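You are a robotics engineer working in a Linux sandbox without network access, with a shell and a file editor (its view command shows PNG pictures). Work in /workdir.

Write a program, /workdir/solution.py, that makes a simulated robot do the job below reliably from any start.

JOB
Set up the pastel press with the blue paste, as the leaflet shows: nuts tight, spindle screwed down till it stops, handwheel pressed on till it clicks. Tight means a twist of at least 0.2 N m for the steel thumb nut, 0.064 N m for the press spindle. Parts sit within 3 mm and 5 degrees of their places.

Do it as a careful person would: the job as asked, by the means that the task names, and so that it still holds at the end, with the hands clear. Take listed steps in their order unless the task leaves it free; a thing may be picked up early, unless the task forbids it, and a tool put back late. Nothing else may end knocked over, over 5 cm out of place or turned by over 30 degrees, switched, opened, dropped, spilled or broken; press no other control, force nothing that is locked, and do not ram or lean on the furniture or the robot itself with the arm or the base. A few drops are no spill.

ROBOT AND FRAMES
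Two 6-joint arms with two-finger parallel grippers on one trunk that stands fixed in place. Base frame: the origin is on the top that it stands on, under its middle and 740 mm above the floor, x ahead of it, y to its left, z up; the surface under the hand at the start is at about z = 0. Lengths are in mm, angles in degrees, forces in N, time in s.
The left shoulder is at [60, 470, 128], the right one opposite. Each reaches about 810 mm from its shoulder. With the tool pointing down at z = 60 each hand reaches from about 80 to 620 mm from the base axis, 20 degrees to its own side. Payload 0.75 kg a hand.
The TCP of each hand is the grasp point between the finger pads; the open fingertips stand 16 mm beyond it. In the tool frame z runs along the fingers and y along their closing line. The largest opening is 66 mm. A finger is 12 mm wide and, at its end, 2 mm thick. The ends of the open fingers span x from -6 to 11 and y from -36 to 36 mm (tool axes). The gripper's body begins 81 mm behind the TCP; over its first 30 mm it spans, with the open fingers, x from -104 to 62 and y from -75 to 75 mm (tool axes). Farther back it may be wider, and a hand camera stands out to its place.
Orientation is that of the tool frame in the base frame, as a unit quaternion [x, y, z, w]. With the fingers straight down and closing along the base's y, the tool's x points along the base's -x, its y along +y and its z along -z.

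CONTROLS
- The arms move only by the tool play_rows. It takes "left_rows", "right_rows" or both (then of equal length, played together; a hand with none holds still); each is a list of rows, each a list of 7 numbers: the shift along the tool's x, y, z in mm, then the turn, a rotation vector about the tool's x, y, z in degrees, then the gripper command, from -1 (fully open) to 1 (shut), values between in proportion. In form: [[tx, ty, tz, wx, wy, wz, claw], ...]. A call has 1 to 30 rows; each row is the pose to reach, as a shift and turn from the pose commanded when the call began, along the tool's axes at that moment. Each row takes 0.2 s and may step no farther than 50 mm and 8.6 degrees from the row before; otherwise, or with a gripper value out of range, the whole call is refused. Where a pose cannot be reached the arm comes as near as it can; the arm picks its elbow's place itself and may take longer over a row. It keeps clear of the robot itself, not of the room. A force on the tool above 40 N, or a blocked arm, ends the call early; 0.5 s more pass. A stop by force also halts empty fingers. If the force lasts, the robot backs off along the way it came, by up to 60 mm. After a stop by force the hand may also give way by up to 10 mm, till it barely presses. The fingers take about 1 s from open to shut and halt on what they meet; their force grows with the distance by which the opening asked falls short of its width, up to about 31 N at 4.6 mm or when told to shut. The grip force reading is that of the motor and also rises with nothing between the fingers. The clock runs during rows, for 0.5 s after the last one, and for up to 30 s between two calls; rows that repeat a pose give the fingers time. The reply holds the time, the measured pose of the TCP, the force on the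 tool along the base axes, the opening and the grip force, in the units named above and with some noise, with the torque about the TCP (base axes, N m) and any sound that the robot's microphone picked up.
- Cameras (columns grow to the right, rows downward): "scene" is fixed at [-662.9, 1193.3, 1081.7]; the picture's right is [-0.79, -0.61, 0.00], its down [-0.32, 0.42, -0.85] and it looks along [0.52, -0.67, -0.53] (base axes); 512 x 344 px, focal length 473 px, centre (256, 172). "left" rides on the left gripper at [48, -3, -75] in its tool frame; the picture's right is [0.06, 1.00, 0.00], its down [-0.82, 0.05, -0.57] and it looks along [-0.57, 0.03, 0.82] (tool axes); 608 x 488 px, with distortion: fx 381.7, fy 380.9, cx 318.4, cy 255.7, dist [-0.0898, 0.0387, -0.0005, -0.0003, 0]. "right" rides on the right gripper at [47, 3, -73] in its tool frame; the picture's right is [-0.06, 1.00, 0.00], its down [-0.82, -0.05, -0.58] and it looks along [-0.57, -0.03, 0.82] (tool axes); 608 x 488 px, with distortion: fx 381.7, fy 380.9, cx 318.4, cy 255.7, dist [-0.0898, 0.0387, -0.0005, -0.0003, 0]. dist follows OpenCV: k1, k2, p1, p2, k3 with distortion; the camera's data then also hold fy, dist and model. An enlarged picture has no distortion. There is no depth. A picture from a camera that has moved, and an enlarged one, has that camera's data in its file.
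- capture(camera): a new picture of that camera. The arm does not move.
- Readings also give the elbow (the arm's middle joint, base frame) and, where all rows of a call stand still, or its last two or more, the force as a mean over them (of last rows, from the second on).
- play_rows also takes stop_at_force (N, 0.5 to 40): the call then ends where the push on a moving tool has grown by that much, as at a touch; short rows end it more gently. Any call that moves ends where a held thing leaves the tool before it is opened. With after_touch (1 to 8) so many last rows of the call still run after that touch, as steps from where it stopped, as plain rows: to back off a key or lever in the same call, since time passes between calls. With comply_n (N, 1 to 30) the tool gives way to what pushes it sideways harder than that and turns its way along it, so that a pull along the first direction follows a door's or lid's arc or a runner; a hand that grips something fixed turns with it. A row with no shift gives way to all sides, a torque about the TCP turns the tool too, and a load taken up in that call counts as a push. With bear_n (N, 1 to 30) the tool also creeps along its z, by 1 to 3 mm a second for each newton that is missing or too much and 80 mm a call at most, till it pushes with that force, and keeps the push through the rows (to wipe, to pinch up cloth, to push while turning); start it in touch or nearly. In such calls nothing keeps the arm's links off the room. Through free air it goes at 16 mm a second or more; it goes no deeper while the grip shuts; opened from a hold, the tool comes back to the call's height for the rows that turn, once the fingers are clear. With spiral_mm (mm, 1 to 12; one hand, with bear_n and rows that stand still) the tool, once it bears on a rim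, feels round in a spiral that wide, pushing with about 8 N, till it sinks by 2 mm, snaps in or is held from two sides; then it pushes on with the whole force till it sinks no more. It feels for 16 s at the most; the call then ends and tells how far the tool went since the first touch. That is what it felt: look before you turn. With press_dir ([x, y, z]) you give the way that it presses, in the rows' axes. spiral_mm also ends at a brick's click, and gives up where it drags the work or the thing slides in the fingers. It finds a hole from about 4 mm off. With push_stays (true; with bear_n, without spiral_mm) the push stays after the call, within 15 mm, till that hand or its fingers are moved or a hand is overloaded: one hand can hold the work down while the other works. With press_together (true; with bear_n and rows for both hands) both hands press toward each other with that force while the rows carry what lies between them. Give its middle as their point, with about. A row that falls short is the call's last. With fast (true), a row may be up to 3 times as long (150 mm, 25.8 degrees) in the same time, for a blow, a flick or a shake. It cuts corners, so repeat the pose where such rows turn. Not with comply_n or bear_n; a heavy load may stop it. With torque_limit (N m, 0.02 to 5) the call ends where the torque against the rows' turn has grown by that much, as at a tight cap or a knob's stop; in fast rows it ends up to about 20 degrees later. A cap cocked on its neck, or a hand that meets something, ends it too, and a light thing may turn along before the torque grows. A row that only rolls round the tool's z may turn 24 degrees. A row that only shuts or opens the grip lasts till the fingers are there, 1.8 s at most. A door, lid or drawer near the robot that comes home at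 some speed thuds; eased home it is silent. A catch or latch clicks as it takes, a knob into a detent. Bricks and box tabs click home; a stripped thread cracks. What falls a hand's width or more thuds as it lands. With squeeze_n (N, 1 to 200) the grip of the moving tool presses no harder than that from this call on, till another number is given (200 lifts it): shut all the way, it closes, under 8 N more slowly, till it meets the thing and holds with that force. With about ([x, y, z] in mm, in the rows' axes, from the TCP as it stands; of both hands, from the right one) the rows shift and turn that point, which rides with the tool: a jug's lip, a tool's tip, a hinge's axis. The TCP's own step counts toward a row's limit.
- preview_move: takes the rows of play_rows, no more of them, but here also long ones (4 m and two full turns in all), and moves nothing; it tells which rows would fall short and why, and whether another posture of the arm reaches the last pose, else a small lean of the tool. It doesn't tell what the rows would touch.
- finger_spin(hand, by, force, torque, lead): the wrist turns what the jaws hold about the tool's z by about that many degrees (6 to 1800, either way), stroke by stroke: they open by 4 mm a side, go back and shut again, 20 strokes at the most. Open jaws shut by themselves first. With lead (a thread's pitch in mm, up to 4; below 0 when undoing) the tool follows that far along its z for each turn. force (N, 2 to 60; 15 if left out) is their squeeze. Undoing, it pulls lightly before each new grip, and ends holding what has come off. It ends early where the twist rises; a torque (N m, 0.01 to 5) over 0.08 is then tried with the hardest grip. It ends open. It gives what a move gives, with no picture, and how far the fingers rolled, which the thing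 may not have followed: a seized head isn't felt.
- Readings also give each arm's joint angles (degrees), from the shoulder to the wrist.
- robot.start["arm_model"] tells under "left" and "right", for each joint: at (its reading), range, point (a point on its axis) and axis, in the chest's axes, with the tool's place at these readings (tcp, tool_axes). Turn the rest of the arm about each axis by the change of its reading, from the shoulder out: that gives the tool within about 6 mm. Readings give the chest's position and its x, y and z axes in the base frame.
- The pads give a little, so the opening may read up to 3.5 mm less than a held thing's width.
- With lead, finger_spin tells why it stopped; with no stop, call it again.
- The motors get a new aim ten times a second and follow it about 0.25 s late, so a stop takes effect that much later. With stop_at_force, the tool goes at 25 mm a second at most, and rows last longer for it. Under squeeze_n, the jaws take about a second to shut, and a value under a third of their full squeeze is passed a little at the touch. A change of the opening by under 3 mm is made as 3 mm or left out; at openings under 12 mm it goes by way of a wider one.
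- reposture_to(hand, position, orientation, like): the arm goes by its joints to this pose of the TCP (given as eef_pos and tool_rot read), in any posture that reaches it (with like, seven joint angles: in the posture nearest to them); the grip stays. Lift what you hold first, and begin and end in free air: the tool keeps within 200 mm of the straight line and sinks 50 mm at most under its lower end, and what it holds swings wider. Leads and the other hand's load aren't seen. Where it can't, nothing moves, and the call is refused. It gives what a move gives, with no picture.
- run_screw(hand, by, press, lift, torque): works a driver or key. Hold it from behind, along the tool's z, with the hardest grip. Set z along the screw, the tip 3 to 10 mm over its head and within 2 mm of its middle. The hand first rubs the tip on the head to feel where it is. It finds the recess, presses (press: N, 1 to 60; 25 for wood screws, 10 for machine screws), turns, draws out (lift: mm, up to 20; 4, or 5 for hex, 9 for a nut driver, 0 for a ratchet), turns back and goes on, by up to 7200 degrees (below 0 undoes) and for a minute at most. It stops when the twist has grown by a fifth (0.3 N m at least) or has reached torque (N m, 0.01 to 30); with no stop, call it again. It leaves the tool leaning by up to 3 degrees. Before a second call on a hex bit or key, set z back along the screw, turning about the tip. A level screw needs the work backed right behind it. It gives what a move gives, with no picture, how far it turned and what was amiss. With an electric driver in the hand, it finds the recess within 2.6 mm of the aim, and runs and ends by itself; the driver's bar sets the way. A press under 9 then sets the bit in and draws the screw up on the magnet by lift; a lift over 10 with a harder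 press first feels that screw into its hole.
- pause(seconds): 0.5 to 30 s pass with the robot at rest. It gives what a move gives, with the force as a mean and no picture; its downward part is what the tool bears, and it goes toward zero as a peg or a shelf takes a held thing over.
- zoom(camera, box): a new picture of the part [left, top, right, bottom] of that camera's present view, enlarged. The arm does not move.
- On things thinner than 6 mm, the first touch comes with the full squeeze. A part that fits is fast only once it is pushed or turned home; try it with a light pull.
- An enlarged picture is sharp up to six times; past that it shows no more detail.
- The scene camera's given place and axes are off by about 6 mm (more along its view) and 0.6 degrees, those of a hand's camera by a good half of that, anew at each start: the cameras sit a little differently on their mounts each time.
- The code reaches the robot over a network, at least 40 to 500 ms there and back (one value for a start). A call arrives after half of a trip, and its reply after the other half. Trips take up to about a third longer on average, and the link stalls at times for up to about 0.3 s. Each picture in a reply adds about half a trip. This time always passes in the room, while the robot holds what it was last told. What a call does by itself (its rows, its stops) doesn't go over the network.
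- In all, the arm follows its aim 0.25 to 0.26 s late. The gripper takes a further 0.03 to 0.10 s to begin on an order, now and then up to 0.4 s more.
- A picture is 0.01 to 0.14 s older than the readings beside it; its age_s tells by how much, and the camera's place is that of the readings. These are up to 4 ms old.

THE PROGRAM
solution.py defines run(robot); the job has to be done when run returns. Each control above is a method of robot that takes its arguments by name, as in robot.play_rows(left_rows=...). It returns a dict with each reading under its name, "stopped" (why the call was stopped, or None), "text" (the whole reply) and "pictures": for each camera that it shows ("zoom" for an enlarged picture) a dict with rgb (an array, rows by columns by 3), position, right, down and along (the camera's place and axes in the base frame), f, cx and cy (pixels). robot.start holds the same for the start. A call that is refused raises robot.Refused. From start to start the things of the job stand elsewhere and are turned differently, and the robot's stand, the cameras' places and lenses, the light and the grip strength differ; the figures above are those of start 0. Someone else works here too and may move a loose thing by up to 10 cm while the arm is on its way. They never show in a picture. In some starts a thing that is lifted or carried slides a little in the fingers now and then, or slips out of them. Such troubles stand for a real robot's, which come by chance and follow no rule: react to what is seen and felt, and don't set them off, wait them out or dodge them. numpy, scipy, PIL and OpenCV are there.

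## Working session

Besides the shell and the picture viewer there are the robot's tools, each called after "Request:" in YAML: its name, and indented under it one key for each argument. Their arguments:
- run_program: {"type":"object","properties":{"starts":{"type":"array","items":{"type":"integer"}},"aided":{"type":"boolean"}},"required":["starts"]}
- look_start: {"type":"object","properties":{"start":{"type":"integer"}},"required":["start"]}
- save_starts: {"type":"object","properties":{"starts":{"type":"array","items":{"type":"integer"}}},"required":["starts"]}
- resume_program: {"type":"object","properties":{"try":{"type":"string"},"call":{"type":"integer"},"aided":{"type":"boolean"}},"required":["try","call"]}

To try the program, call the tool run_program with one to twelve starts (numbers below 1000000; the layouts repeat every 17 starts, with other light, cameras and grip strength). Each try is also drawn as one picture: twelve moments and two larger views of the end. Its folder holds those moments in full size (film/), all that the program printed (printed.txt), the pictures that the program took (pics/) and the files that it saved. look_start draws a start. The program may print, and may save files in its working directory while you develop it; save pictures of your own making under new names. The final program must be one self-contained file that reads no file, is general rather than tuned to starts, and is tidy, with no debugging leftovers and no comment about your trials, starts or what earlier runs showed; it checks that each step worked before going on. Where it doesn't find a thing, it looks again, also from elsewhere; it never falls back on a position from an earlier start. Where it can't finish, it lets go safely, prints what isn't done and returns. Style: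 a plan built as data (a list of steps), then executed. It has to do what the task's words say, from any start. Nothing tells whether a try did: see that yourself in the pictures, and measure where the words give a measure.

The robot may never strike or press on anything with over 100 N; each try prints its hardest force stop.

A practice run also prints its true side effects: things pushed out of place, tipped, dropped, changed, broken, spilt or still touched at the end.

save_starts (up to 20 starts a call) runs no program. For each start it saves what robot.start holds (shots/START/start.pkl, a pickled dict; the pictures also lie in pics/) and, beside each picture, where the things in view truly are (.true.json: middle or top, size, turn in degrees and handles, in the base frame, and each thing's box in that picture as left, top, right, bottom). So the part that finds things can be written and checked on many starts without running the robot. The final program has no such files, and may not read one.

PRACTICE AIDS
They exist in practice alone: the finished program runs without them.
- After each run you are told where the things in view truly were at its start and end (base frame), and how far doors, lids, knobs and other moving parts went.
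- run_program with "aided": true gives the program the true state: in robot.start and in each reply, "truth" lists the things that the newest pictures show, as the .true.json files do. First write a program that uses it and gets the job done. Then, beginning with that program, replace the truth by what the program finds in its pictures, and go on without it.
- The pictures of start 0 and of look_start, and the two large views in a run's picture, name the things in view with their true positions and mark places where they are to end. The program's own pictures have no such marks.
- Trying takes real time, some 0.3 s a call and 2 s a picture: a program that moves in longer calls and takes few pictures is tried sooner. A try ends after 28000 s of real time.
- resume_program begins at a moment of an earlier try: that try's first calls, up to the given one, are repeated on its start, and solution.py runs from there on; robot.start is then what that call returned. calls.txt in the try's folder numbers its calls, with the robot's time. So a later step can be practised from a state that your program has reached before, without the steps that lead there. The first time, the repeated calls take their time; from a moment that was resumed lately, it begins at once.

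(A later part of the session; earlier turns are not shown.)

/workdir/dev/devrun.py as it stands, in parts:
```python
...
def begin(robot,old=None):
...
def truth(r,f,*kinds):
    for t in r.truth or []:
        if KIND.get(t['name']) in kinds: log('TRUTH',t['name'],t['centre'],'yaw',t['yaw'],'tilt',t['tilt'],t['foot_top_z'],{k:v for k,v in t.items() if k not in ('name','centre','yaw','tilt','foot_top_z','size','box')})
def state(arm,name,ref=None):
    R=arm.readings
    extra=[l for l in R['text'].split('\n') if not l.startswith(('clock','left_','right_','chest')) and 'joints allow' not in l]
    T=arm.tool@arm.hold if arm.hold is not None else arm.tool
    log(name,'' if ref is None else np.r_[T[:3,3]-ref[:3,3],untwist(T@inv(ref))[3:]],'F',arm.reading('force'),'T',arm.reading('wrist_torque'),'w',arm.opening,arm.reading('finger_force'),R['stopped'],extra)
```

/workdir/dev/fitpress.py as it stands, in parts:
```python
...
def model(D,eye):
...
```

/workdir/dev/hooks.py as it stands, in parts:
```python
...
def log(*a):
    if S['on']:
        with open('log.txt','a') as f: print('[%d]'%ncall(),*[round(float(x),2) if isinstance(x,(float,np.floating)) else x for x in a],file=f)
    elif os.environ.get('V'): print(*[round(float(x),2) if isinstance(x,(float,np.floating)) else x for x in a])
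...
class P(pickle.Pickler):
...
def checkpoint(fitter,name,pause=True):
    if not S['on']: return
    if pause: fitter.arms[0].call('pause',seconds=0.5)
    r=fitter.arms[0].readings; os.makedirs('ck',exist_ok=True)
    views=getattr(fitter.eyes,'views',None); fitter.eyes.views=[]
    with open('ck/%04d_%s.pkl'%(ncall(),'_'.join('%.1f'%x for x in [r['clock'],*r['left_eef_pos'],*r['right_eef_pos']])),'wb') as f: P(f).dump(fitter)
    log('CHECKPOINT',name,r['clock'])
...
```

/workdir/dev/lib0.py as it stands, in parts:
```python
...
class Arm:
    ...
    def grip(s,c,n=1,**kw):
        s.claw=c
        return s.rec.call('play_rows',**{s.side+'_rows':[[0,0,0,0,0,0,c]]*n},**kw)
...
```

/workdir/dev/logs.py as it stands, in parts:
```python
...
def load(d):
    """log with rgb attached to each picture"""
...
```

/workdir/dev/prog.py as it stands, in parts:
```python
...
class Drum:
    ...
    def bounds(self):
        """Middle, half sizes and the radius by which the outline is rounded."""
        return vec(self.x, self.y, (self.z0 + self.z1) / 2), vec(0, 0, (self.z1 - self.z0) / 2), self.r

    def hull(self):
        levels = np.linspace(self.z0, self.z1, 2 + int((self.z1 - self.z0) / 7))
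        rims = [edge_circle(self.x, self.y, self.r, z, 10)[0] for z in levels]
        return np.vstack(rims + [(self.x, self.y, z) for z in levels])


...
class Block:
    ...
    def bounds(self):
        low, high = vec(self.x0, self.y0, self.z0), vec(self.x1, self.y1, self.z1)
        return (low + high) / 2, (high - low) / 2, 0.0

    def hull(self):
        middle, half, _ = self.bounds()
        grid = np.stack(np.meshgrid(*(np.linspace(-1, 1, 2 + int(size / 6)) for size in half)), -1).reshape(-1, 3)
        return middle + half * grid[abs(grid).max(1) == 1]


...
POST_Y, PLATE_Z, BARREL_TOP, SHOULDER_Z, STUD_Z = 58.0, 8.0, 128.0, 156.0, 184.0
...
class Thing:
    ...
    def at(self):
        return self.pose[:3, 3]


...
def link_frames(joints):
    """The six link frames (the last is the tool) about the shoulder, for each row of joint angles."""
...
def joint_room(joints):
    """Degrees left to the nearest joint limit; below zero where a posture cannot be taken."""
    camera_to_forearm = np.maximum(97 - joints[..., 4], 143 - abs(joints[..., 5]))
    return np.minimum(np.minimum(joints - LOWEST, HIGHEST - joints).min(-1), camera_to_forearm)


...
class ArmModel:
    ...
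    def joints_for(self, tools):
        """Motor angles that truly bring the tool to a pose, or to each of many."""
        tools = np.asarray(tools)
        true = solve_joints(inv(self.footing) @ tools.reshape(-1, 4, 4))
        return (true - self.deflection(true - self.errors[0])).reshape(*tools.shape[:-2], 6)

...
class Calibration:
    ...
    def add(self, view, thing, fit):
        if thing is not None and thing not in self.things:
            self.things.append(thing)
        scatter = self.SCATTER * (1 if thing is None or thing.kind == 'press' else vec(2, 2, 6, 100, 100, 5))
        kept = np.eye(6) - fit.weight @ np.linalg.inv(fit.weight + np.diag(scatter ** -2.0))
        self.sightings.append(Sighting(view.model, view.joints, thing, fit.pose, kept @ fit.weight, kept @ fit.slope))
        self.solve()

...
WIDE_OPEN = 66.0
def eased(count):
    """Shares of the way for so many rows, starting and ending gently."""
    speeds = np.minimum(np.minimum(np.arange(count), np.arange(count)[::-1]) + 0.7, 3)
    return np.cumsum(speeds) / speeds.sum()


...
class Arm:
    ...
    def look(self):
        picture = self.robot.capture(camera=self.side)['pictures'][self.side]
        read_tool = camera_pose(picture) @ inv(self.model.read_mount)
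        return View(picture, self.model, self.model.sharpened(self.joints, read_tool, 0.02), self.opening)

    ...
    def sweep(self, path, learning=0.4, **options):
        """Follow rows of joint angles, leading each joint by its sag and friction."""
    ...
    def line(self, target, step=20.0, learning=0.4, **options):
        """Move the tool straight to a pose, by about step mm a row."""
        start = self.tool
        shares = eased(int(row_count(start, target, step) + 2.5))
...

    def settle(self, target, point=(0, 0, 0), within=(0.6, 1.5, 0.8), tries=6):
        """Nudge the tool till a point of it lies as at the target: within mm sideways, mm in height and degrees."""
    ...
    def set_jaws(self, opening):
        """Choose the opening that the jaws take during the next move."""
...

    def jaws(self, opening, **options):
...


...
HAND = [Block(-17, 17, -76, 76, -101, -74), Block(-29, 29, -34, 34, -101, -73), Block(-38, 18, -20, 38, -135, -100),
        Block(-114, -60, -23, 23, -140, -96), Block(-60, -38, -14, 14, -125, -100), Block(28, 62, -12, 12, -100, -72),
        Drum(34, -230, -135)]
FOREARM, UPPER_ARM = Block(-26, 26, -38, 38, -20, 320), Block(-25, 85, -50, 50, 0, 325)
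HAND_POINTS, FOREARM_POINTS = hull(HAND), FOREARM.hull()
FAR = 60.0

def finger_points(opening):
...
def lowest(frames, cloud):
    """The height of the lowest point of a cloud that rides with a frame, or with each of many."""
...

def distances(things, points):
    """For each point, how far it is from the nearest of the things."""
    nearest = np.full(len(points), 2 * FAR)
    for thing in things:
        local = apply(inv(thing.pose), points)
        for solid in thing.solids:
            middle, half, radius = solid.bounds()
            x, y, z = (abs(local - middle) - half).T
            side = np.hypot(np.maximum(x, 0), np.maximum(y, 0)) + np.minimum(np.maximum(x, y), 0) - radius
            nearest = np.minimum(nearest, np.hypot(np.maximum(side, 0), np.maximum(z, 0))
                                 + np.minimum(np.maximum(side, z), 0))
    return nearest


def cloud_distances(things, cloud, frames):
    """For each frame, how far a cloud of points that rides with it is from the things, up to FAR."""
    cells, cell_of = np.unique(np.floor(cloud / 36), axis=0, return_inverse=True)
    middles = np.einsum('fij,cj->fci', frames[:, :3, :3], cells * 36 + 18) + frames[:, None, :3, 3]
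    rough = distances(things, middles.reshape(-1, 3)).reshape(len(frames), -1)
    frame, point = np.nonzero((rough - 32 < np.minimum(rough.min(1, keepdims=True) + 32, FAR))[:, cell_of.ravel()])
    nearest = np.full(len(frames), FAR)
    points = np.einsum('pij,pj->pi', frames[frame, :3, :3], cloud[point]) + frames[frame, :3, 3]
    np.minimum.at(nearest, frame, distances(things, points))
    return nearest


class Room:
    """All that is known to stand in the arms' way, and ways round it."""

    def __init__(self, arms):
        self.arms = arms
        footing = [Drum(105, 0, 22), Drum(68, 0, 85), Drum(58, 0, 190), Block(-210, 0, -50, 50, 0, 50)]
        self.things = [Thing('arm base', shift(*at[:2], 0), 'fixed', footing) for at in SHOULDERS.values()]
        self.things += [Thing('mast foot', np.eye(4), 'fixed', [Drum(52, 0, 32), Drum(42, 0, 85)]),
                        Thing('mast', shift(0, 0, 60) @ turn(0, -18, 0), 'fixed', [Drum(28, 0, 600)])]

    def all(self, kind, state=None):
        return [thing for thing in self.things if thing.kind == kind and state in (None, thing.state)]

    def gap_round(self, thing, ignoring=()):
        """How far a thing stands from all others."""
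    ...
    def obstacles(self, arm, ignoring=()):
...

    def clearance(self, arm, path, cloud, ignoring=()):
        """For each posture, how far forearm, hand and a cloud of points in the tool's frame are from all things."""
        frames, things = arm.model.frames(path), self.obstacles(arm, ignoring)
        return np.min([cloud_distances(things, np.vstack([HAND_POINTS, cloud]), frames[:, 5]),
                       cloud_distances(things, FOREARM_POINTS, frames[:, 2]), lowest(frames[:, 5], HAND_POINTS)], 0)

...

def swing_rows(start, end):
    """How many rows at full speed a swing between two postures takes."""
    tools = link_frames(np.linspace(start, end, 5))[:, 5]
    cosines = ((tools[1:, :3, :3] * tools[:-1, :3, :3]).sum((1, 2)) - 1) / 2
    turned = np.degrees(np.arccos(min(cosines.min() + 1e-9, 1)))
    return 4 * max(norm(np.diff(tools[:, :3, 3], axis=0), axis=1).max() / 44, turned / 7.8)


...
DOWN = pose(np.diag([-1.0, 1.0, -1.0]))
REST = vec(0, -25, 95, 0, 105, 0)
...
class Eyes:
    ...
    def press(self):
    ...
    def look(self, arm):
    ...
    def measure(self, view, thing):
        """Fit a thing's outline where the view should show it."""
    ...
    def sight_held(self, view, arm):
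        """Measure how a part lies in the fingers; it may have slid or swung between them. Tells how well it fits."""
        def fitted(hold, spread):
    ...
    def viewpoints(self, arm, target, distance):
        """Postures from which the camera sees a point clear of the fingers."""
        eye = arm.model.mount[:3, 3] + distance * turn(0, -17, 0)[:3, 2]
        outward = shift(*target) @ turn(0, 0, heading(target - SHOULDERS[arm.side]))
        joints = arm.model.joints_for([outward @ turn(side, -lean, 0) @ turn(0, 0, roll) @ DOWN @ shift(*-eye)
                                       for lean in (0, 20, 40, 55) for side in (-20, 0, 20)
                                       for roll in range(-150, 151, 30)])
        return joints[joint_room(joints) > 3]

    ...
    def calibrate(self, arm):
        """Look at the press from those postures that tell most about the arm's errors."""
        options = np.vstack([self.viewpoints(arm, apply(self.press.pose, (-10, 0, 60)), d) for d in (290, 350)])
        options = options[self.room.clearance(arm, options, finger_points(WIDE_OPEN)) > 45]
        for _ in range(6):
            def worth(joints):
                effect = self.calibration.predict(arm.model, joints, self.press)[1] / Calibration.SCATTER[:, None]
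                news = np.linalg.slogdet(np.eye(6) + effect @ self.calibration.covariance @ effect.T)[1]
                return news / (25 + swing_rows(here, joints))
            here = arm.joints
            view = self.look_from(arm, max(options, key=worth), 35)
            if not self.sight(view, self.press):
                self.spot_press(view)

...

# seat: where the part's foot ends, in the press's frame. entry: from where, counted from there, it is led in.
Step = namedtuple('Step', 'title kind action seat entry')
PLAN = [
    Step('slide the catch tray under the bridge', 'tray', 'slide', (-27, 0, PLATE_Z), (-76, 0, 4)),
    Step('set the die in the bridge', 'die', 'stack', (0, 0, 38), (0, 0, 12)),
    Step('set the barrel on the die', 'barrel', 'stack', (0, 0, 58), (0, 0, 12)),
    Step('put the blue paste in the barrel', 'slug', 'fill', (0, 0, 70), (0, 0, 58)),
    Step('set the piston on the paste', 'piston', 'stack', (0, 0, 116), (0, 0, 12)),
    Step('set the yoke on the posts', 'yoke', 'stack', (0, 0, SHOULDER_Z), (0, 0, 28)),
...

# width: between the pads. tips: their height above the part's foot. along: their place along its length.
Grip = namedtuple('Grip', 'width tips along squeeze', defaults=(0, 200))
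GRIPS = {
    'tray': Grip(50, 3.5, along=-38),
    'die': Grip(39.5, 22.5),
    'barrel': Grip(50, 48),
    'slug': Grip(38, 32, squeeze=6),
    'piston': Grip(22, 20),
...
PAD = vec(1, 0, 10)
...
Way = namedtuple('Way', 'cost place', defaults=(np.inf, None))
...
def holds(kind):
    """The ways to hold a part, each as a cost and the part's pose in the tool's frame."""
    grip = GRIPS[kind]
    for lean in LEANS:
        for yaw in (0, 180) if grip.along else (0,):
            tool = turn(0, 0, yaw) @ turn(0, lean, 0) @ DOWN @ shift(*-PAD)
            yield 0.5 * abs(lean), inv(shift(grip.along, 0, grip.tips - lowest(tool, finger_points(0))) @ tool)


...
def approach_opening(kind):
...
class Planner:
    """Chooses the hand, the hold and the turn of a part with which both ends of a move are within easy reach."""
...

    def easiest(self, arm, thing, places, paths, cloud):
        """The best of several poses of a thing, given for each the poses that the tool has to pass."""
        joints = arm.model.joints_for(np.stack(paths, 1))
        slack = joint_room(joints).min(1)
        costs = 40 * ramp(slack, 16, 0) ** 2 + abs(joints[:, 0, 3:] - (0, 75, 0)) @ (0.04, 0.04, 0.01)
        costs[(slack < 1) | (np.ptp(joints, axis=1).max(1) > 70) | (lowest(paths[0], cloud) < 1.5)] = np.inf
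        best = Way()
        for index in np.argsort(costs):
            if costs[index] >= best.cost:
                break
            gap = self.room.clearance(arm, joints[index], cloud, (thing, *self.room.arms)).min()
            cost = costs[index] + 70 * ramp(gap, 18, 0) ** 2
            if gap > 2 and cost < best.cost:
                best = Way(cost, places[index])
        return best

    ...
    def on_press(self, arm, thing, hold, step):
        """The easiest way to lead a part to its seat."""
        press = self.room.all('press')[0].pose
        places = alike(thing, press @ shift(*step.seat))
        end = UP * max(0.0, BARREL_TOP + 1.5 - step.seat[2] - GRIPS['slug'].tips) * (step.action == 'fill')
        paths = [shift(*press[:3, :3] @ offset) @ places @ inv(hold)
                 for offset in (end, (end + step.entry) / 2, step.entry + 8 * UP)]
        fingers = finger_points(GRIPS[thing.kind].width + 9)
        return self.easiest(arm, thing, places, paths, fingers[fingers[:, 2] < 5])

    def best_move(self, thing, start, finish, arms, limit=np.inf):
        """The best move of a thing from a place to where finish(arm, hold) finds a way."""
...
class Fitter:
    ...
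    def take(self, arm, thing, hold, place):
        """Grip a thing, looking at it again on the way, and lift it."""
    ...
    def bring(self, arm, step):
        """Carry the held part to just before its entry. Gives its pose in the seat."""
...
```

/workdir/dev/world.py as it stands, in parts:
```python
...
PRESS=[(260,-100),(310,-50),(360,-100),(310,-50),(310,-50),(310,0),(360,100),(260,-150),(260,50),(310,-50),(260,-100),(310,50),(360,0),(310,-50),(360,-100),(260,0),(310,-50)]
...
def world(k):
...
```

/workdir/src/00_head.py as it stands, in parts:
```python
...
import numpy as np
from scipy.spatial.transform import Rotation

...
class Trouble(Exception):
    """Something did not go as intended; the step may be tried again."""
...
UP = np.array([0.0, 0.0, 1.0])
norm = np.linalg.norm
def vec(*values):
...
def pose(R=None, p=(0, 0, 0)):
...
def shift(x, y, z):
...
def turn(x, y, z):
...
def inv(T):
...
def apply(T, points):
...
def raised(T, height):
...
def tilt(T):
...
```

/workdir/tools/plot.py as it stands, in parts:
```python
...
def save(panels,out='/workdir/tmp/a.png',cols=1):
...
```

```bash
cd /workdir && python3 - <<'E'
s=open('src/55_room.py').read()
a=s.index("def distances("); b=s.index("class Room:")
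s=s[:a]+'''def distances(things, points):
    """For each point, how far it is from the nearest of the things, up to twice FAR."""
    nearest = np.full(len(points), 2 * FAR)
    for thing in things:
        middles, halves, radii = map(np.array, zip(*(solid.bounds() for solid in thing.solids if solid.z1 > solid.z0)))
        reach = halves + radii[:, None] + 2 * FAR
        x, y, z = thing.pose[:3, :3].T @ (points - thing.at).T
        low, high = (middles - reach).min(0), (middles + reach).max(0)
        near = np.flatnonzero((x > low[0]) & (x < high[0]) & (y > low[1]) & (y < high[1]) & (z < high[2]))
        x, y, z = (abs(axis[near] - middles[:, i, None]) - halves[:, i, None] for i, axis in enumerate((x, y, z)))
        nearest[near] = np.minimum(nearest[near], corner_distance(corner_distance(x, y) - radii[:, None], z).min(0))
    return nearest


def corner_distance(a, b):
    """The distance from a square corner, given how far a point lies outside each of its two faces."""
    return np.sqrt(np.maximum(a, 0) ** 2 + np.maximum(b, 0) ** 2) + np.minimum(np.maximum(a, b), 0)


class Cloud:
    """Points on a moving body, sorted into cells so that only those near something have to be looked at."""

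    def __init__(self, points):
        cells, cell_of = np.unique(np.floor(points / 32), axis=0, return_inverse=True)
        self.points, self.middles, self.cell_of = points, cells * 32 + 16, cell_of.ravel()

    def distances(self, things, frames):
        """For each pose of the body, how far it is from the things, up to FAR."""
        middles = self.middles @ frames[:, :3, :3].transpose(0, 2, 1) + frames[:, None, :3, 3]
        rough = distances(things, middles.reshape(-1, 3)).reshape(len(frames), -1)
        frame, point = np.nonzero((rough - 28 < np.minimum(rough.min(1, keepdims=True) + 28, FAR))[:, self.cell_of])
        nearest = np.full(len(frames), FAR)
        points = np.einsum('pij,pj->pi', frames[frame, :3, :3], self.points[point]) + frames[frame, :3, 3]
        if len(points):
            np.minimum.at(nearest, frame, distances(things, points))
        return nearest


FOREARM_CLOUD = Cloud(FOREARM.hull())


def hand_with(points):
    """The hand, with the points of its fingers and of what they hold."""
    return Cloud(np.vstack([HAND_POINTS, points]))


'''+s[b:]
s=s.replace("HAND_POINTS, FOREARM_POINTS = hull(HAND), FOREARM.hull()\nFAR = 60.0","HAND_POINTS = hull(HAND)\nFAR = 40.0")
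a=s.index("    def clearance("); b=s.index("def swing_rows(")
s=s[:a]+'''    def clearance(self, arm, path, hand, ignoring=()):
        """For each posture, how far the forearm and the hand are from all things, and the hand's body from the table."""
        frames, things = arm.model.frames(path), self.obstacles(arm, ignoring)
        return np.min([hand.distances(things, frames[:, 5]), FOREARM_CLOUD.distances(things, frames[:, 2]),
                       lowest(frames[:, 5], HAND_POINTS)], 0)

    def route(self, arm, goal, margin):
        """Postures through which an arm can swing to a goal, keeping the margin wherever its two ends allow."""
        points = finger_points(max(arm.opening, (1 - arm.claw) * WIDE_OPEN / 2))
        hand = hand_with(np.vstack([points, apply(arm.hold, hull(arm.held.solids))]) if arm.held else points)
        floor = 0 if arm.held else LOOSE_HEIGHT + 10 - margin

        def room_at(postures):
            tools = arm.model.frames(postures)[:, 5]
            return tools[:, :3, 3], np.c_[self.clearance(arm, postures, hand), lowest(tools, hand.points) - floor]

        def shortfall(postures):
            places, room = room_at(postures)
            wanted = (end_room + 0.2 * norm(places[:, None] - end_places, axis=2, keepdims=True)).min(1)
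            return np.maximum(np.minimum(wanted, margin) - 1 - room, 0).max(1)

        ends = np.array([arm.joints, goal])
        end_places, end_room = room_at(ends)
        stops = waypoints(arm, ends)
        stops = np.vstack([ends, stops[shortfall(stops) < 4]])
        places = link_frames(stops)[:, 5, :3, 3]
        costs = 3 + norm(places[:, None] - places, axis=2) / 40 + norm(stops[:, None] - stops, axis=2) / 30
        known = np.zeros(costs.shape, bool)
        while True:
            lengths, previous = dijkstra(costs * np.where(known, 1, 1 + known.sum() / 40), indices=1,
                                         return_predecessors=True)
            if np.isinf(lengths[0]) or known.sum() > 800:
                raise Trouble(f'there is no clear way for the {arm.side} arm')
            path = [0]
            while path[-1] != 1:
                path.append(previous[path[-1]])
            legs = [leg for leg in zip(path, path[1:]) if not known[leg]]
            if not legs:
                log('route', path, known.sum() // 2, sum(costs[leg] for leg in zip(path, path[1:])), places[path, 2] + 128, end_room[:, 0])  #D
                return stops[path]
            for a, b in legs:
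                lack = shortfall(np.linspace(stops[a], stops[b], 3 + int(swing_rows(stops[a], stops[b]) * 2.5))).max()
                costs[a, b] = costs[b, a] = costs[a, b] + (2 * lack if lack < min(12, end_room[:, 0].min() + 3) else np.inf)
                known[a, b] = known[b, a] = True

    def travel(self, arm, goal, margin=28.0):
        """Swing an arm to a posture, round all that is in the way; more gently with a load."""
        stops = self.route(arm, goal, margin)
        path = [start + share * (end - start) for start, end in zip(stops, stops[1:])
                for share in eased(int(swing_rows(start, end) * (1.4 if arm.held else 1) + 3))]
        if not arm.sweep(np.array(path + [goal])):
            raise Trouble(f'the {arm.side} arm was stopped on its way')


def waypoints(arm, ends):
    """Postures with the tool beside and above where it is at the two ends of a route, and some high up."""
    sideways = [np.zeros(3)] + [turn(0, 0, yaw)[:3, 0] * far for yaw in range(0, 360, 45) for far in (80, 170)]
    shifts = np.array([shift(*offset + height * UP) for offset in sideways for height in (10, 50, 110, 180, 270)])
    high = [vec(waist, -15, 85, 0, 105, roll) for waist in np.linspace(*ends[:, 0], 3)
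            for roll in np.clip(np.linspace(*ends[:, 5], 3), -140, 140)]
    stops = np.vstack([arm.model.joints_for(shifts @ arm.model.tool(end)) for end in ends] + high)
    return stops[joint_room(stops) > 1]


'''+s[b:]
s=s.replace("FAR = 40.0","FAR, LOOSE_HEIGHT = 40.0, 73.0")
open('src/55_room.py','w').write(s)
s=open('src/00_head.py').read()
s=s.replace("from scipy.spatial","from scipy.sparse.csgraph import dijkstra\nfrom scipy.spatial")
open('src/00_head.py','w').write(s)
s=open('src/60_eyes.py').read()
s=s.replace("self.room.clearance(arm, options, finger_points(WIDE_OPEN)) > 45]","self.room.clearance(arm, options, hand_with(finger_points(WIDE_OPEN))) > 38]")
open('src/60_eyes.py','w').write(s)
s=open('src/70_reach.py').read()
s=s.replace('''        for yaw in (0, 180) if grip.along else (0,):
            tool = turn(0, 0, yaw) @ turn(0, lean, 0) @ DOWN @ shift(*-PAD)
            yield 0.5 * abs(lean), inv(shift(grip.along, 0, grip.tips - lowest(tool, finger_points(0))) @ tool)
''','''        tool = turn(0, lean, 0) @ DOWN @ shift(*-PAD)
        yield 0.5 * abs(lean), inv(raised(tool, GRIPS[kind].tips - lowest(tool, finger_points(0))))
''').replace("    grip = GRIPS[kind]\n    for lean","    for lean")
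s=s.replace("def easiest(self, arm, thing, places, paths, cloud):","def easiest(self, arm, thing, places, paths, fingers):").replace("lowest(paths[0], cloud)","lowest(paths[0], fingers)").replace("        best = Way()\n","        best, hand = Way(), hand_with(fingers)\n").replace("joints[index], cloud,","joints[index], hand,")
open('src/70_reach.py','w').write(s)
s=open('src/65_plan.py').read()
s=s.replace(" along: their place along its length.","").replace("'width tips along squeeze', defaults=(0, 200)","'width tips squeeze', defaults=(200,)").replace("Grip(50, 3.5, along=-38)","Grip(50, 3)").replace("(-27, 0, PLATE_Z), (-76, 0, 4)","(-25.5, 0, PLATE_Z), (-78, 0, 5)")
s=s.replace('''# seat: where the part's foot ends, in the press's frame. entry: from where, counted from there, it is led in.
Step = namedtuple('Step', 'title kind action seat entry')''','''# seat: where the part's foot ends, in the press's frame. Counted from there, the hand that brings the part
# leads it from entry to release.
Step = namedtuple('Step', 'title kind action seat entry release', defaults=[(0, 0, 0)])''')
s=s.replace("(-78, 0, 5))","(-78, 0, 5), (-46, 0, 0))").replace("(0, 0, 58)),\n    Step('set the piston","(0, 0, 58), (0, 0, 28)),\n    Step('set the piston")
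open('src/65_plan.py','w').write(s)
s=open('src/70_reach.py').read()
s=s.replace('''        end = UP * max(0.0, BARREL_TOP + 1.5 - step.seat[2] - GRIPS['slug'].tips) * (step.action == 'fill')
''','').replace("(end, (end + step.entry) / 2, step.entry + 8 * UP)","(step.release, np.add(step.release, step.entry) / 2, step.entry + 14 * UP)")
open('src/70_reach.py','w').write(s)
E
sh tools/build.sh
cat > tmp/t8.py <<'E'
import sys; sys.path.insert(0,'dev')
from world import *
import prog
class A(Arm):
    joints=property(lambda s:s.q); opening=property(lambda s:s.w)
for k in map(int,sys.argv[1:]):
    arms,room=world(k); pl=Planner(room); out=[]; t0=time.time(); tr=0
    for a in arms: a.__class__=A; a.q=REST; a.w=66
    def go(a,q):
        global tr
        t=time.time(); L=[]; prog.log=lambda *x:L.append(x)
        try: room.route(a,q,28); out.append('[%d/%d z%d]'%(len(L[0][1]),L[0][2],max(L[0][4])))
        except Trouble: out.append('[NOWAY]')
        a.q=q; tr+=time.time()-t
    for st in PLAN:
        c=room.all(st.kind,'loose'); P=room.all('press')[0].pose
        m,th=min(((pl.best_move(th,th.pose,lambda a,h:pl.on_press(a,th,h,st),arms),th) for th in c),key=lambda e:e[0].cost)
        out.append(' '+st.kind[:3]+':'+('--' if m.arm is None else '%s%d c%d'%(m.arm.side[0],round(180-tilt(m.hold))*np.sign(m.hold[0,2]),m.cost)))
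        if m.arm:
            a=m.arm
            for o in arms:
                if o is not a: o.q=REST
            a.w=approach_opening(st.kind); a.set_jaws(a.w); go(a,a.model.joints_for(m.start@inv(m.hold)@shift(0,0,-90)))
            a.q=a.model.joints_for(raised(m.start,35)@inv(m.hold)); a.w=GRIPS[st.kind].width; a.claw=1; a.held,a.hold,th.state=th,m.hold,'held'
            go(a,a.model.joints_for(shift(*st.entry+14*UP)@m.end@inv(m.hold))); a.held=None
            a.q=a.model.joints_for(shift(*st.release)@m.end@inv(m.hold)@shift(0,0,-45))
        th.pose,th.state=P@shift(*st.seat),'fitted'
    print(k,PRESS[k],''.join(out),'%.1fs route %.1fs'%(time.time()-t0,tr))
E
(python3 tmp/t8.py 0 1 2 3 4 5 6 7 8 > tmp/o1.txt 2>&1 & python3 tmp/t8.py 9 10 11 12 13 14 15 16 > tmp/o2.txt 2>&1; wait); cat tmp/o1.txt tmp/o2.txt
```

```text
0 (260, -100)  tra:l10 c11[2/1 z329][4/13 z96] die:l-58 c41[4/22 z137][5/53 z283] bar:l-58 c54[4/38 z162][8/73 z258] slu:r-10 c8[2/1 z329][4/41 z201] pis:r-10 c17[3/7 z202][3/19 z182] yok:r0 c2[5/29 z248][4/20 z267] nut:r0 c2[3/11 z230][4/12 z227] nut:r0 c3[3/9 z234][5/41 z227] spi:r0 c1[2/1 z234][3/16 z263] han:r0 c2[3/5 z264][3/7 z264] 13.5s route 6.8s
1 (310, -50)  tra:l0 c5[2/1 z329][5/38 z164] die:l-58 c38[4/50 z182][6/87 z254] bar:l10 c18[4/33 z211][5/30 z198] slu:l-20 c17[3/16 z166][4/27 z202] pis:l-20 c13[5/26 z200][4/19 z230] yok:r0 c2[2/1 z329][4/30 z227] nut:r0 c3[4/12 z230][4/12 z227] nut:r-10 c9[3/3 z234][4/28 z229] spi:r10 c11[3/7 z235][4/16 z263] han:r0 c4[3/9 z263][4/17 z264] 14.9s route 8.2s
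2 (360, -100)  tra:l-32 c34[2/1 z329][4/28 z158] die:r-58 c47[6/30 z339][4/45 z113] bar:r0 c0[3/3 z154][4/11 z158] slu:r0 c2[3/12 z217][4/14 z200] pis:r-32 c20[4/19 z201][5/38 z230] yok:r0 c2[3/18 z193][4/25 z234] nut:r0 c2[3/11 z230][4/15 z227] nut:r10 c15[3/9 z244][5/44 z227] spi:r0 c1[3/19 z234][4/16 z263] han:r0 c2[3/11 z264][3/16 z264] 10.5s route 5.0s
3 (310, -50)  tra:l0 c6[2/1 z329][3/9 z104] die:l-58 c39[4/29 z137][3/23 z124] bar:l10 c18[4/38 z163][4/59 z198] slu:r-10 c9[2/1 z329][4/16 z201] pis:l-20 c13[2/1 z329][4/20 z230] yok:r0 c1[2/1 z329][4/25 z267] nut:r0 c3[3/11 z230][4/12 z227] nut:r-10 c10[3/15 z244][5/39 z236] spi:r0 c4[3/9 z235][4/20 z263] han:r0 c5[2/1 z254][3/15 z264] 8.2s route 3.5s
4 (310, -50)  tra:l-10 c10[2/1 z329][4/21 z105] die:l45 c39[4/27 z149][6/68 z209] bar:l10 c18[2/1 z153][3/15 z158] slu:l-20 c17[4/23 z216][4/22 z242] pis:l-20 c13[5/29 z240][4/30 z230] yok:r0 c2[2/1 z329][3/9 z217] nut:r0 c3[3/11 z230][3/7 z227] nut:r32 c22[4/24 z244][4/45 z266] spi:r0 c4[3/19 z236][4/20 z263] han:r0 c4[3/9 z254][4/22 z264] 11.8s route 4.5s
5 (310, 0)  tra:l0 c6[2/1 z329][3/24 z96] die:l0 c20[4/16 z128][6/55 z152] bar:r10 c23[2/1 z329][4/17 z158] slu:l-10 c8[2/1 z329][3/21 z201] pis:l0 c4[4/29 z242][4/30 z228] yok:r10 c37[2/1 z329][4/32 z227] nut:r-10 c7[3/9 z229][3/14 z229] nut:l0 c2[2/1 z329][3/16 z227] spi:r-20 c12[2/1 z329][3/20 z255] han:l-20 c10[4/19 z337][3/16 z267] 14.6s route 5.8s
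6 (360, 100)  tra:l0 c6[2/1 z329][4/31 z96] die:l0 c20[4/34 z178][5/72 z152] bar:l10 c13[4/27 z171][4/16 z209] slu:l0 c3[4/22 z176][4/19 z240] pis:l0 c1[2/1 z191][3/20 z188] yok:-- nut:l-10 c7[4/17 z207][4/16 z229] nut:l0 c2[3/11 z235][4/24 z227] spi:r45 c27[2/1 z329][3/15 z260] han:l-32 c18[4/27 z329][4/17 z267] 6.8s route 4.0s
7 (260, -150)  tra:r0 c31[3/16 z329][4/30 z64] die:r0 c20[6/51 z182][3/14 z123] bar:r-58 c49[4/28 z171][8/155 z279] slu:r-32 c28[4/12 z196][4/40 z242] pis:l-58 c44[2/1 z329][5/35 z228] yok:r0 c2[2/1 z329][5/22 z234] nut:r0 c3[4/17 z230][4/37 z234] nut:r0 c8[2/3 z234][4/19 z227] spi:r0 c1[3/7 z234][3/20 z263] han:r0 c1[4/14 z264][4/35 z264] 15.4s route 9.3s
8 (260, 50)  tra:l0 c6[2/1 z329][6/39 z164] die:l0 c20[4/25 z138][6/53 z212] bar:l0 c1[3/29 z204][4/36 z209] slu:l0 c2[4/12 z188][4/13 z200] pis:l0 c1[3/11 z201][5/20 z188] yok:-- nut:r0 c3[2/1 z329][4/12 z227] nut:l-20 c12[4/17 z337][4/19 z230] spi:r-20 c11[2/1 z329][3/18 z265] han:r-20 c12[2/1 z253][4/20 z267] 7.2s route 3.5s
9 (310, -50)  tra:l0 c6[2/1 z329][4/26 z96] die:l45 c39[4/32 z182][4/29 z149] bar:l10 c23[4/40 z215][6/77 z209] slu:r-20 c16[2/1 z329][3/13 z202] pis:l-20 c14[2/1 z329][5/33 z230] yok:r0 c3[2/1 z329][4/13 z227] nut:r0 c6[2/1 z220][3/11 z227] nut:r-20 c13[3/11 z234][5/36 z237] spi:r0 c3[2/1 z234][3/11 z263] han:r0 c4[5/24 z264][4/23 z264] 11.9s route 5.4s
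10 (260, -100)  tra:l10 c11[2/1 z329][3/3 z64] die:l45 c41[4/11 z121][4/40 z149] bar:r10 c15[2/1 z329][4/30 z198] slu:r0 c2[4/21 z216][4/18 z200] pis:r-20 c12[4/25 z201][4/26 z190] yok:r0 c1[4/19 z246][5/23 z234] nut:r0 c3[3/11 z230][4/14 z227] nut:r0 c8[2/1 z234][4/21 z227] spi:l-32 c19[3/3 z329][4/22 z265] han:r0 c2[2/1 z329][4/27 z264] 9.6s route 3.8s
11 (310, 50)  tra:l0 c6[2/1 z329][3/9 z64] die:l0 c27[5/61 z182][4/27 z212] bar:r-58 c49[2/1 z329][5/52 z258] slu:l0 c2[2/1 z329][3/21 z193] pis:l0 c1[4/18 z241][4/25 z188] yok:r32 c39[2/1 z329][3/15 z226] nut:r-10 c8[3/7 z222][4/12 z229] nut:l-10 c9[5/20 z329][4/24 z229] spi:l0 c3[3/9 z235][4/17 z263] han:r-32 c19[2/1 z329][3/22 z267] 14.1s route 6.4s
12 (360, 0)  tra:l0 c5[2/1 z329][2/9 z54] die:l0 c20[3/12 z138][5/50 z152] bar:l10 c13[4/29 z163][3/9 z158] slu:l-10 c9[4/23 z216][4/21 z201] pis:l-10 c5[3/9 z202][4/21 z189] yok:r-32 c20[2/1 z329][4/19 z269] nut:r0 c4[4/19 z226][4/21 z227] nut:r32 c20[4/8 z234][4/35 z226] spi:l-20 c11[3/7 z329][4/27 z265] han:r-20 c12[2/1 z329][4/23 z267] 9.0s route 4.6s
13 (310, -50)  tra:l0 c5[2/1 z329][2/1 z54] die:l-58 c39[4/22 z137][4/51 z124] bar:l10 c18[4/47 z211][7/62 z258] slu:l-20 c17[3/20 z166][5/29 z202] pis:l-20 c13[5/21 z240][4/23 z230] yok:r0 c2[2/1 z329][4/15 z227] nut:r0 c3[4/13 z230][4/12 z227] nut:r-10 c8[3/11 z234][5/39 z236] spi:r0 c4[3/5 z235][4/12 z263] han:r0 c4[3/9 z264][5/22 z264] 14.4s route 6.2s
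14 (360, -100)  tra:l20 c40[2/1 z329][4/30 z104] die:r0 c20[2/1 z329][5/39 z152] bar:l-58 c70[2/1 z329][5/85 z198] slu:l32 c35[4/25 z196][4/25 z199] pis:l45 c38[3/20 z233][3/20 z185] yok:-- nut:r0 c2[2/1 z329][3/9 z227] nut:r-10 c8[3/9 z234][4/29 z229] spi:r0 c1[3/7 z235][4/22 z263] han:r0 c1[3/9 z264][4/16 z264] 9.9s route 4.2s
15 (260, 0)  tra:l0 c5[2/1 z329][4/28 z156] die:l0 c20[3/14 z128][4/31 z152] bar:r0 c0[2/1 z329][4/12 z158] slu:l0 c3[2/1 z329][4/25 z200] pis:l0 c1[3/27 z236][4/27 z228] yok:r-10 c13[2/1 z329][4/21 z235] nut:r-10 c7[3/13 z221][4/31 z229] nut:r20 c14[2/1 z235][4/21 z227] spi:r-10 c6[2/1 z231][3/7 z264] han:r-10 c7[3/16 z265][4/19 z266] 12.1s route 5.7s
16 (310, -50)  tra:l0 c6[2/1 z329][2/1 z54] die:l45 c38[5/30 z122][5/47 z149] bar:r-45 c56[2/1 z329][5/41 z211] slu:l-20 c17[2/1 z329][5/32 z202] pis:l-20 c14[5/20 z240][4/28 z230] yok:r0 c3[2/1 z329][4/14 z227] nut:r0 c3[3/9 z230][4/15 z227] nut:r-10 c8[3/11 z234][4/43 z229] spi:r-10 c5[4/10 z245][3/20 z264] han:r10 c8[2/1 z255][4/16 z264] 14.3s route 4.9s
```

```bash
cd /workdir && cat > solution.py <<'E'
import sys; sys.path.insert(0,'/workdir/dev')
from devrun import *
def run(robot):
    r,f=begin(robot)
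    try:
        for step in PLAN[len(f.fitted):7]:
            th=f.room.all(step.kind,'loose')[0]
            m=f.planner.best_move(th,th.pose,lambda a,h:f.planner.on_press(a,th,h,step),f.arms); arm=m.arm
            log('STEP',step.kind,arm.side,m.cost,180-tilt(m.hold))
            f.take(arm,th,m.hold,m.start)
            seat=f.bring(arm,step); truth(r,f,step.kind)
            seat[:3,3]=apply(f.eyes.press.pose,step.seat); R=f.eyes.press.pose[:3,:3]
            entry=shift(*R@step.entry)@seat; rel=shift(*R@step.release)@seat
            to=lambda P: P@inv(arm.hold)
            arm.line(to(raised(entry,8)),5,1.0); state(arm,'8 above',entry)
            arm.line(to(raised(entry,3)),5,1.0); state(arm,'3 above',entry)
            log(arm.settle(to(raised(entry,3 if step.kind!='tray' else 0)),arm.hold[:3,3])); state(arm,'settled',entry)
            f.seat=seat; checkpoint(f,'entry '+step.kind)
            if step.kind=='tray':
                arm.line(to(raised(rel,5)),8,0.3); state(arm,'slid',rel)
                arm.line(to(raised(rel,-1)),3,0.3); state(arm,'down',rel)
            else:
                arm.line(to(raised(entry,-6)),3,0.3); state(arm,'entered',entry)
                arm.line(to(raised(rel,-1 if step.kind!='nut' else 4)),4,0); state(arm,'seated',rel)
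            f.eyes.sight_held(f.eyes.look(arm),arm); truth(r,f,step.kind)
            if step.kind=='nut': checkpoint(f,'on stud'); break
            arm.jaws(GRIPS[step.kind].width+9); state(arm,'opened',seat); arm.touching=True
            if step.kind=='tray':
                T=to(rel); arm.line(shift(-44,0,0)@T,10); arm.settle(shift(-44,0,0)@T); arm.hold=inv(arm.tool)@rel; arm.jaws(0); state(arm,'regripped',seat)
                for x in (-3,2,6):
                    arm.line(to(shift(x,0,1.5)@seat),8,0.3); state(arm,'slide %d'%x,seat); f.eyes.look(arm); truth(r,f,'tray')
                arm.jaws(60); arm.touching=True
            arm.held=arm.hold=None; th.pose,th.state=seat,'fitted'; f.fitted[step]=th
            arm.line(arm.tool@shift(0,0,-45),8); state(arm,'left')
            f.eyes.measure(f.eyes.look(arm),th); truth(r,f,step.kind)
            checkpoint(f,'done '+step.kind)
    except Exception: log(traceback.format_exc())
    finally: r.save()
E
```

```text
(no output)
```

Request:
resume_program:
  try: "018_start3"
  call: 68
  aided: true

```text
start 3: the program ran to its end; ended at 411 s after 167 calls; force stops 0; side effects: press nut0 is still touched; picture: runs/019_start3/film.png
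truly, at the start (base frame, mm): catch tray middle [137.0, 252.0, 8.0], turned -53.0 degrees; brass die middle [189.0, 129.0, 16.0], turned 46.0 degrees; steel barrel middle [287.0, 160.0, 35.0], turned -122.0 degrees; blue paste slug middle [409.0, 13.0, 23.0], turned 131.0 degrees; white piston middle [403.0, 175.0, 16.0], turned 123.0 degrees; red yoke middle [546.0, -236.0, 11.0], turned 61.0 degrees; steel thumb nut middle [422.0, -103.0, 8.0], turned 39.0 degrees; steel thumb nut middle [351.0, -339.0, 8.0], turned 120.0 degrees; press spindle middle [240.0, -235.0, 37.0], turned 68.0 degrees; press leaflet middle [604.0, 204.0, 133.0], turned -93.0 degrees
truly, at the end (base frame, mm): catch tray middle [284.0, -51.0, 16.0], turned 92.0 degrees; brass die middle [310.0, -50.0, 54.0], turned 46.0 degrees; steel barrel middle [311.0, -50.0, 93.0], turned 39.0 degrees; white piston middle [311.0, -51.0, 132.0], turned 75.0 degrees; red yoke middle [309.0, -50.0, 159.0], turned 0.0 degrees; steel thumb nut middle [310.0, -108.0, 185.0], turned 89.0 degrees; steel thumb nut middle [351.0, -339.0, 8.0], turned 120.0 degrees; black handwheel middle [171.0, -293.0, 9.0], turned 6.0 degrees; press leaflet middle [604.0, 204.0, 133.0], turned -93.0 degrees
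```

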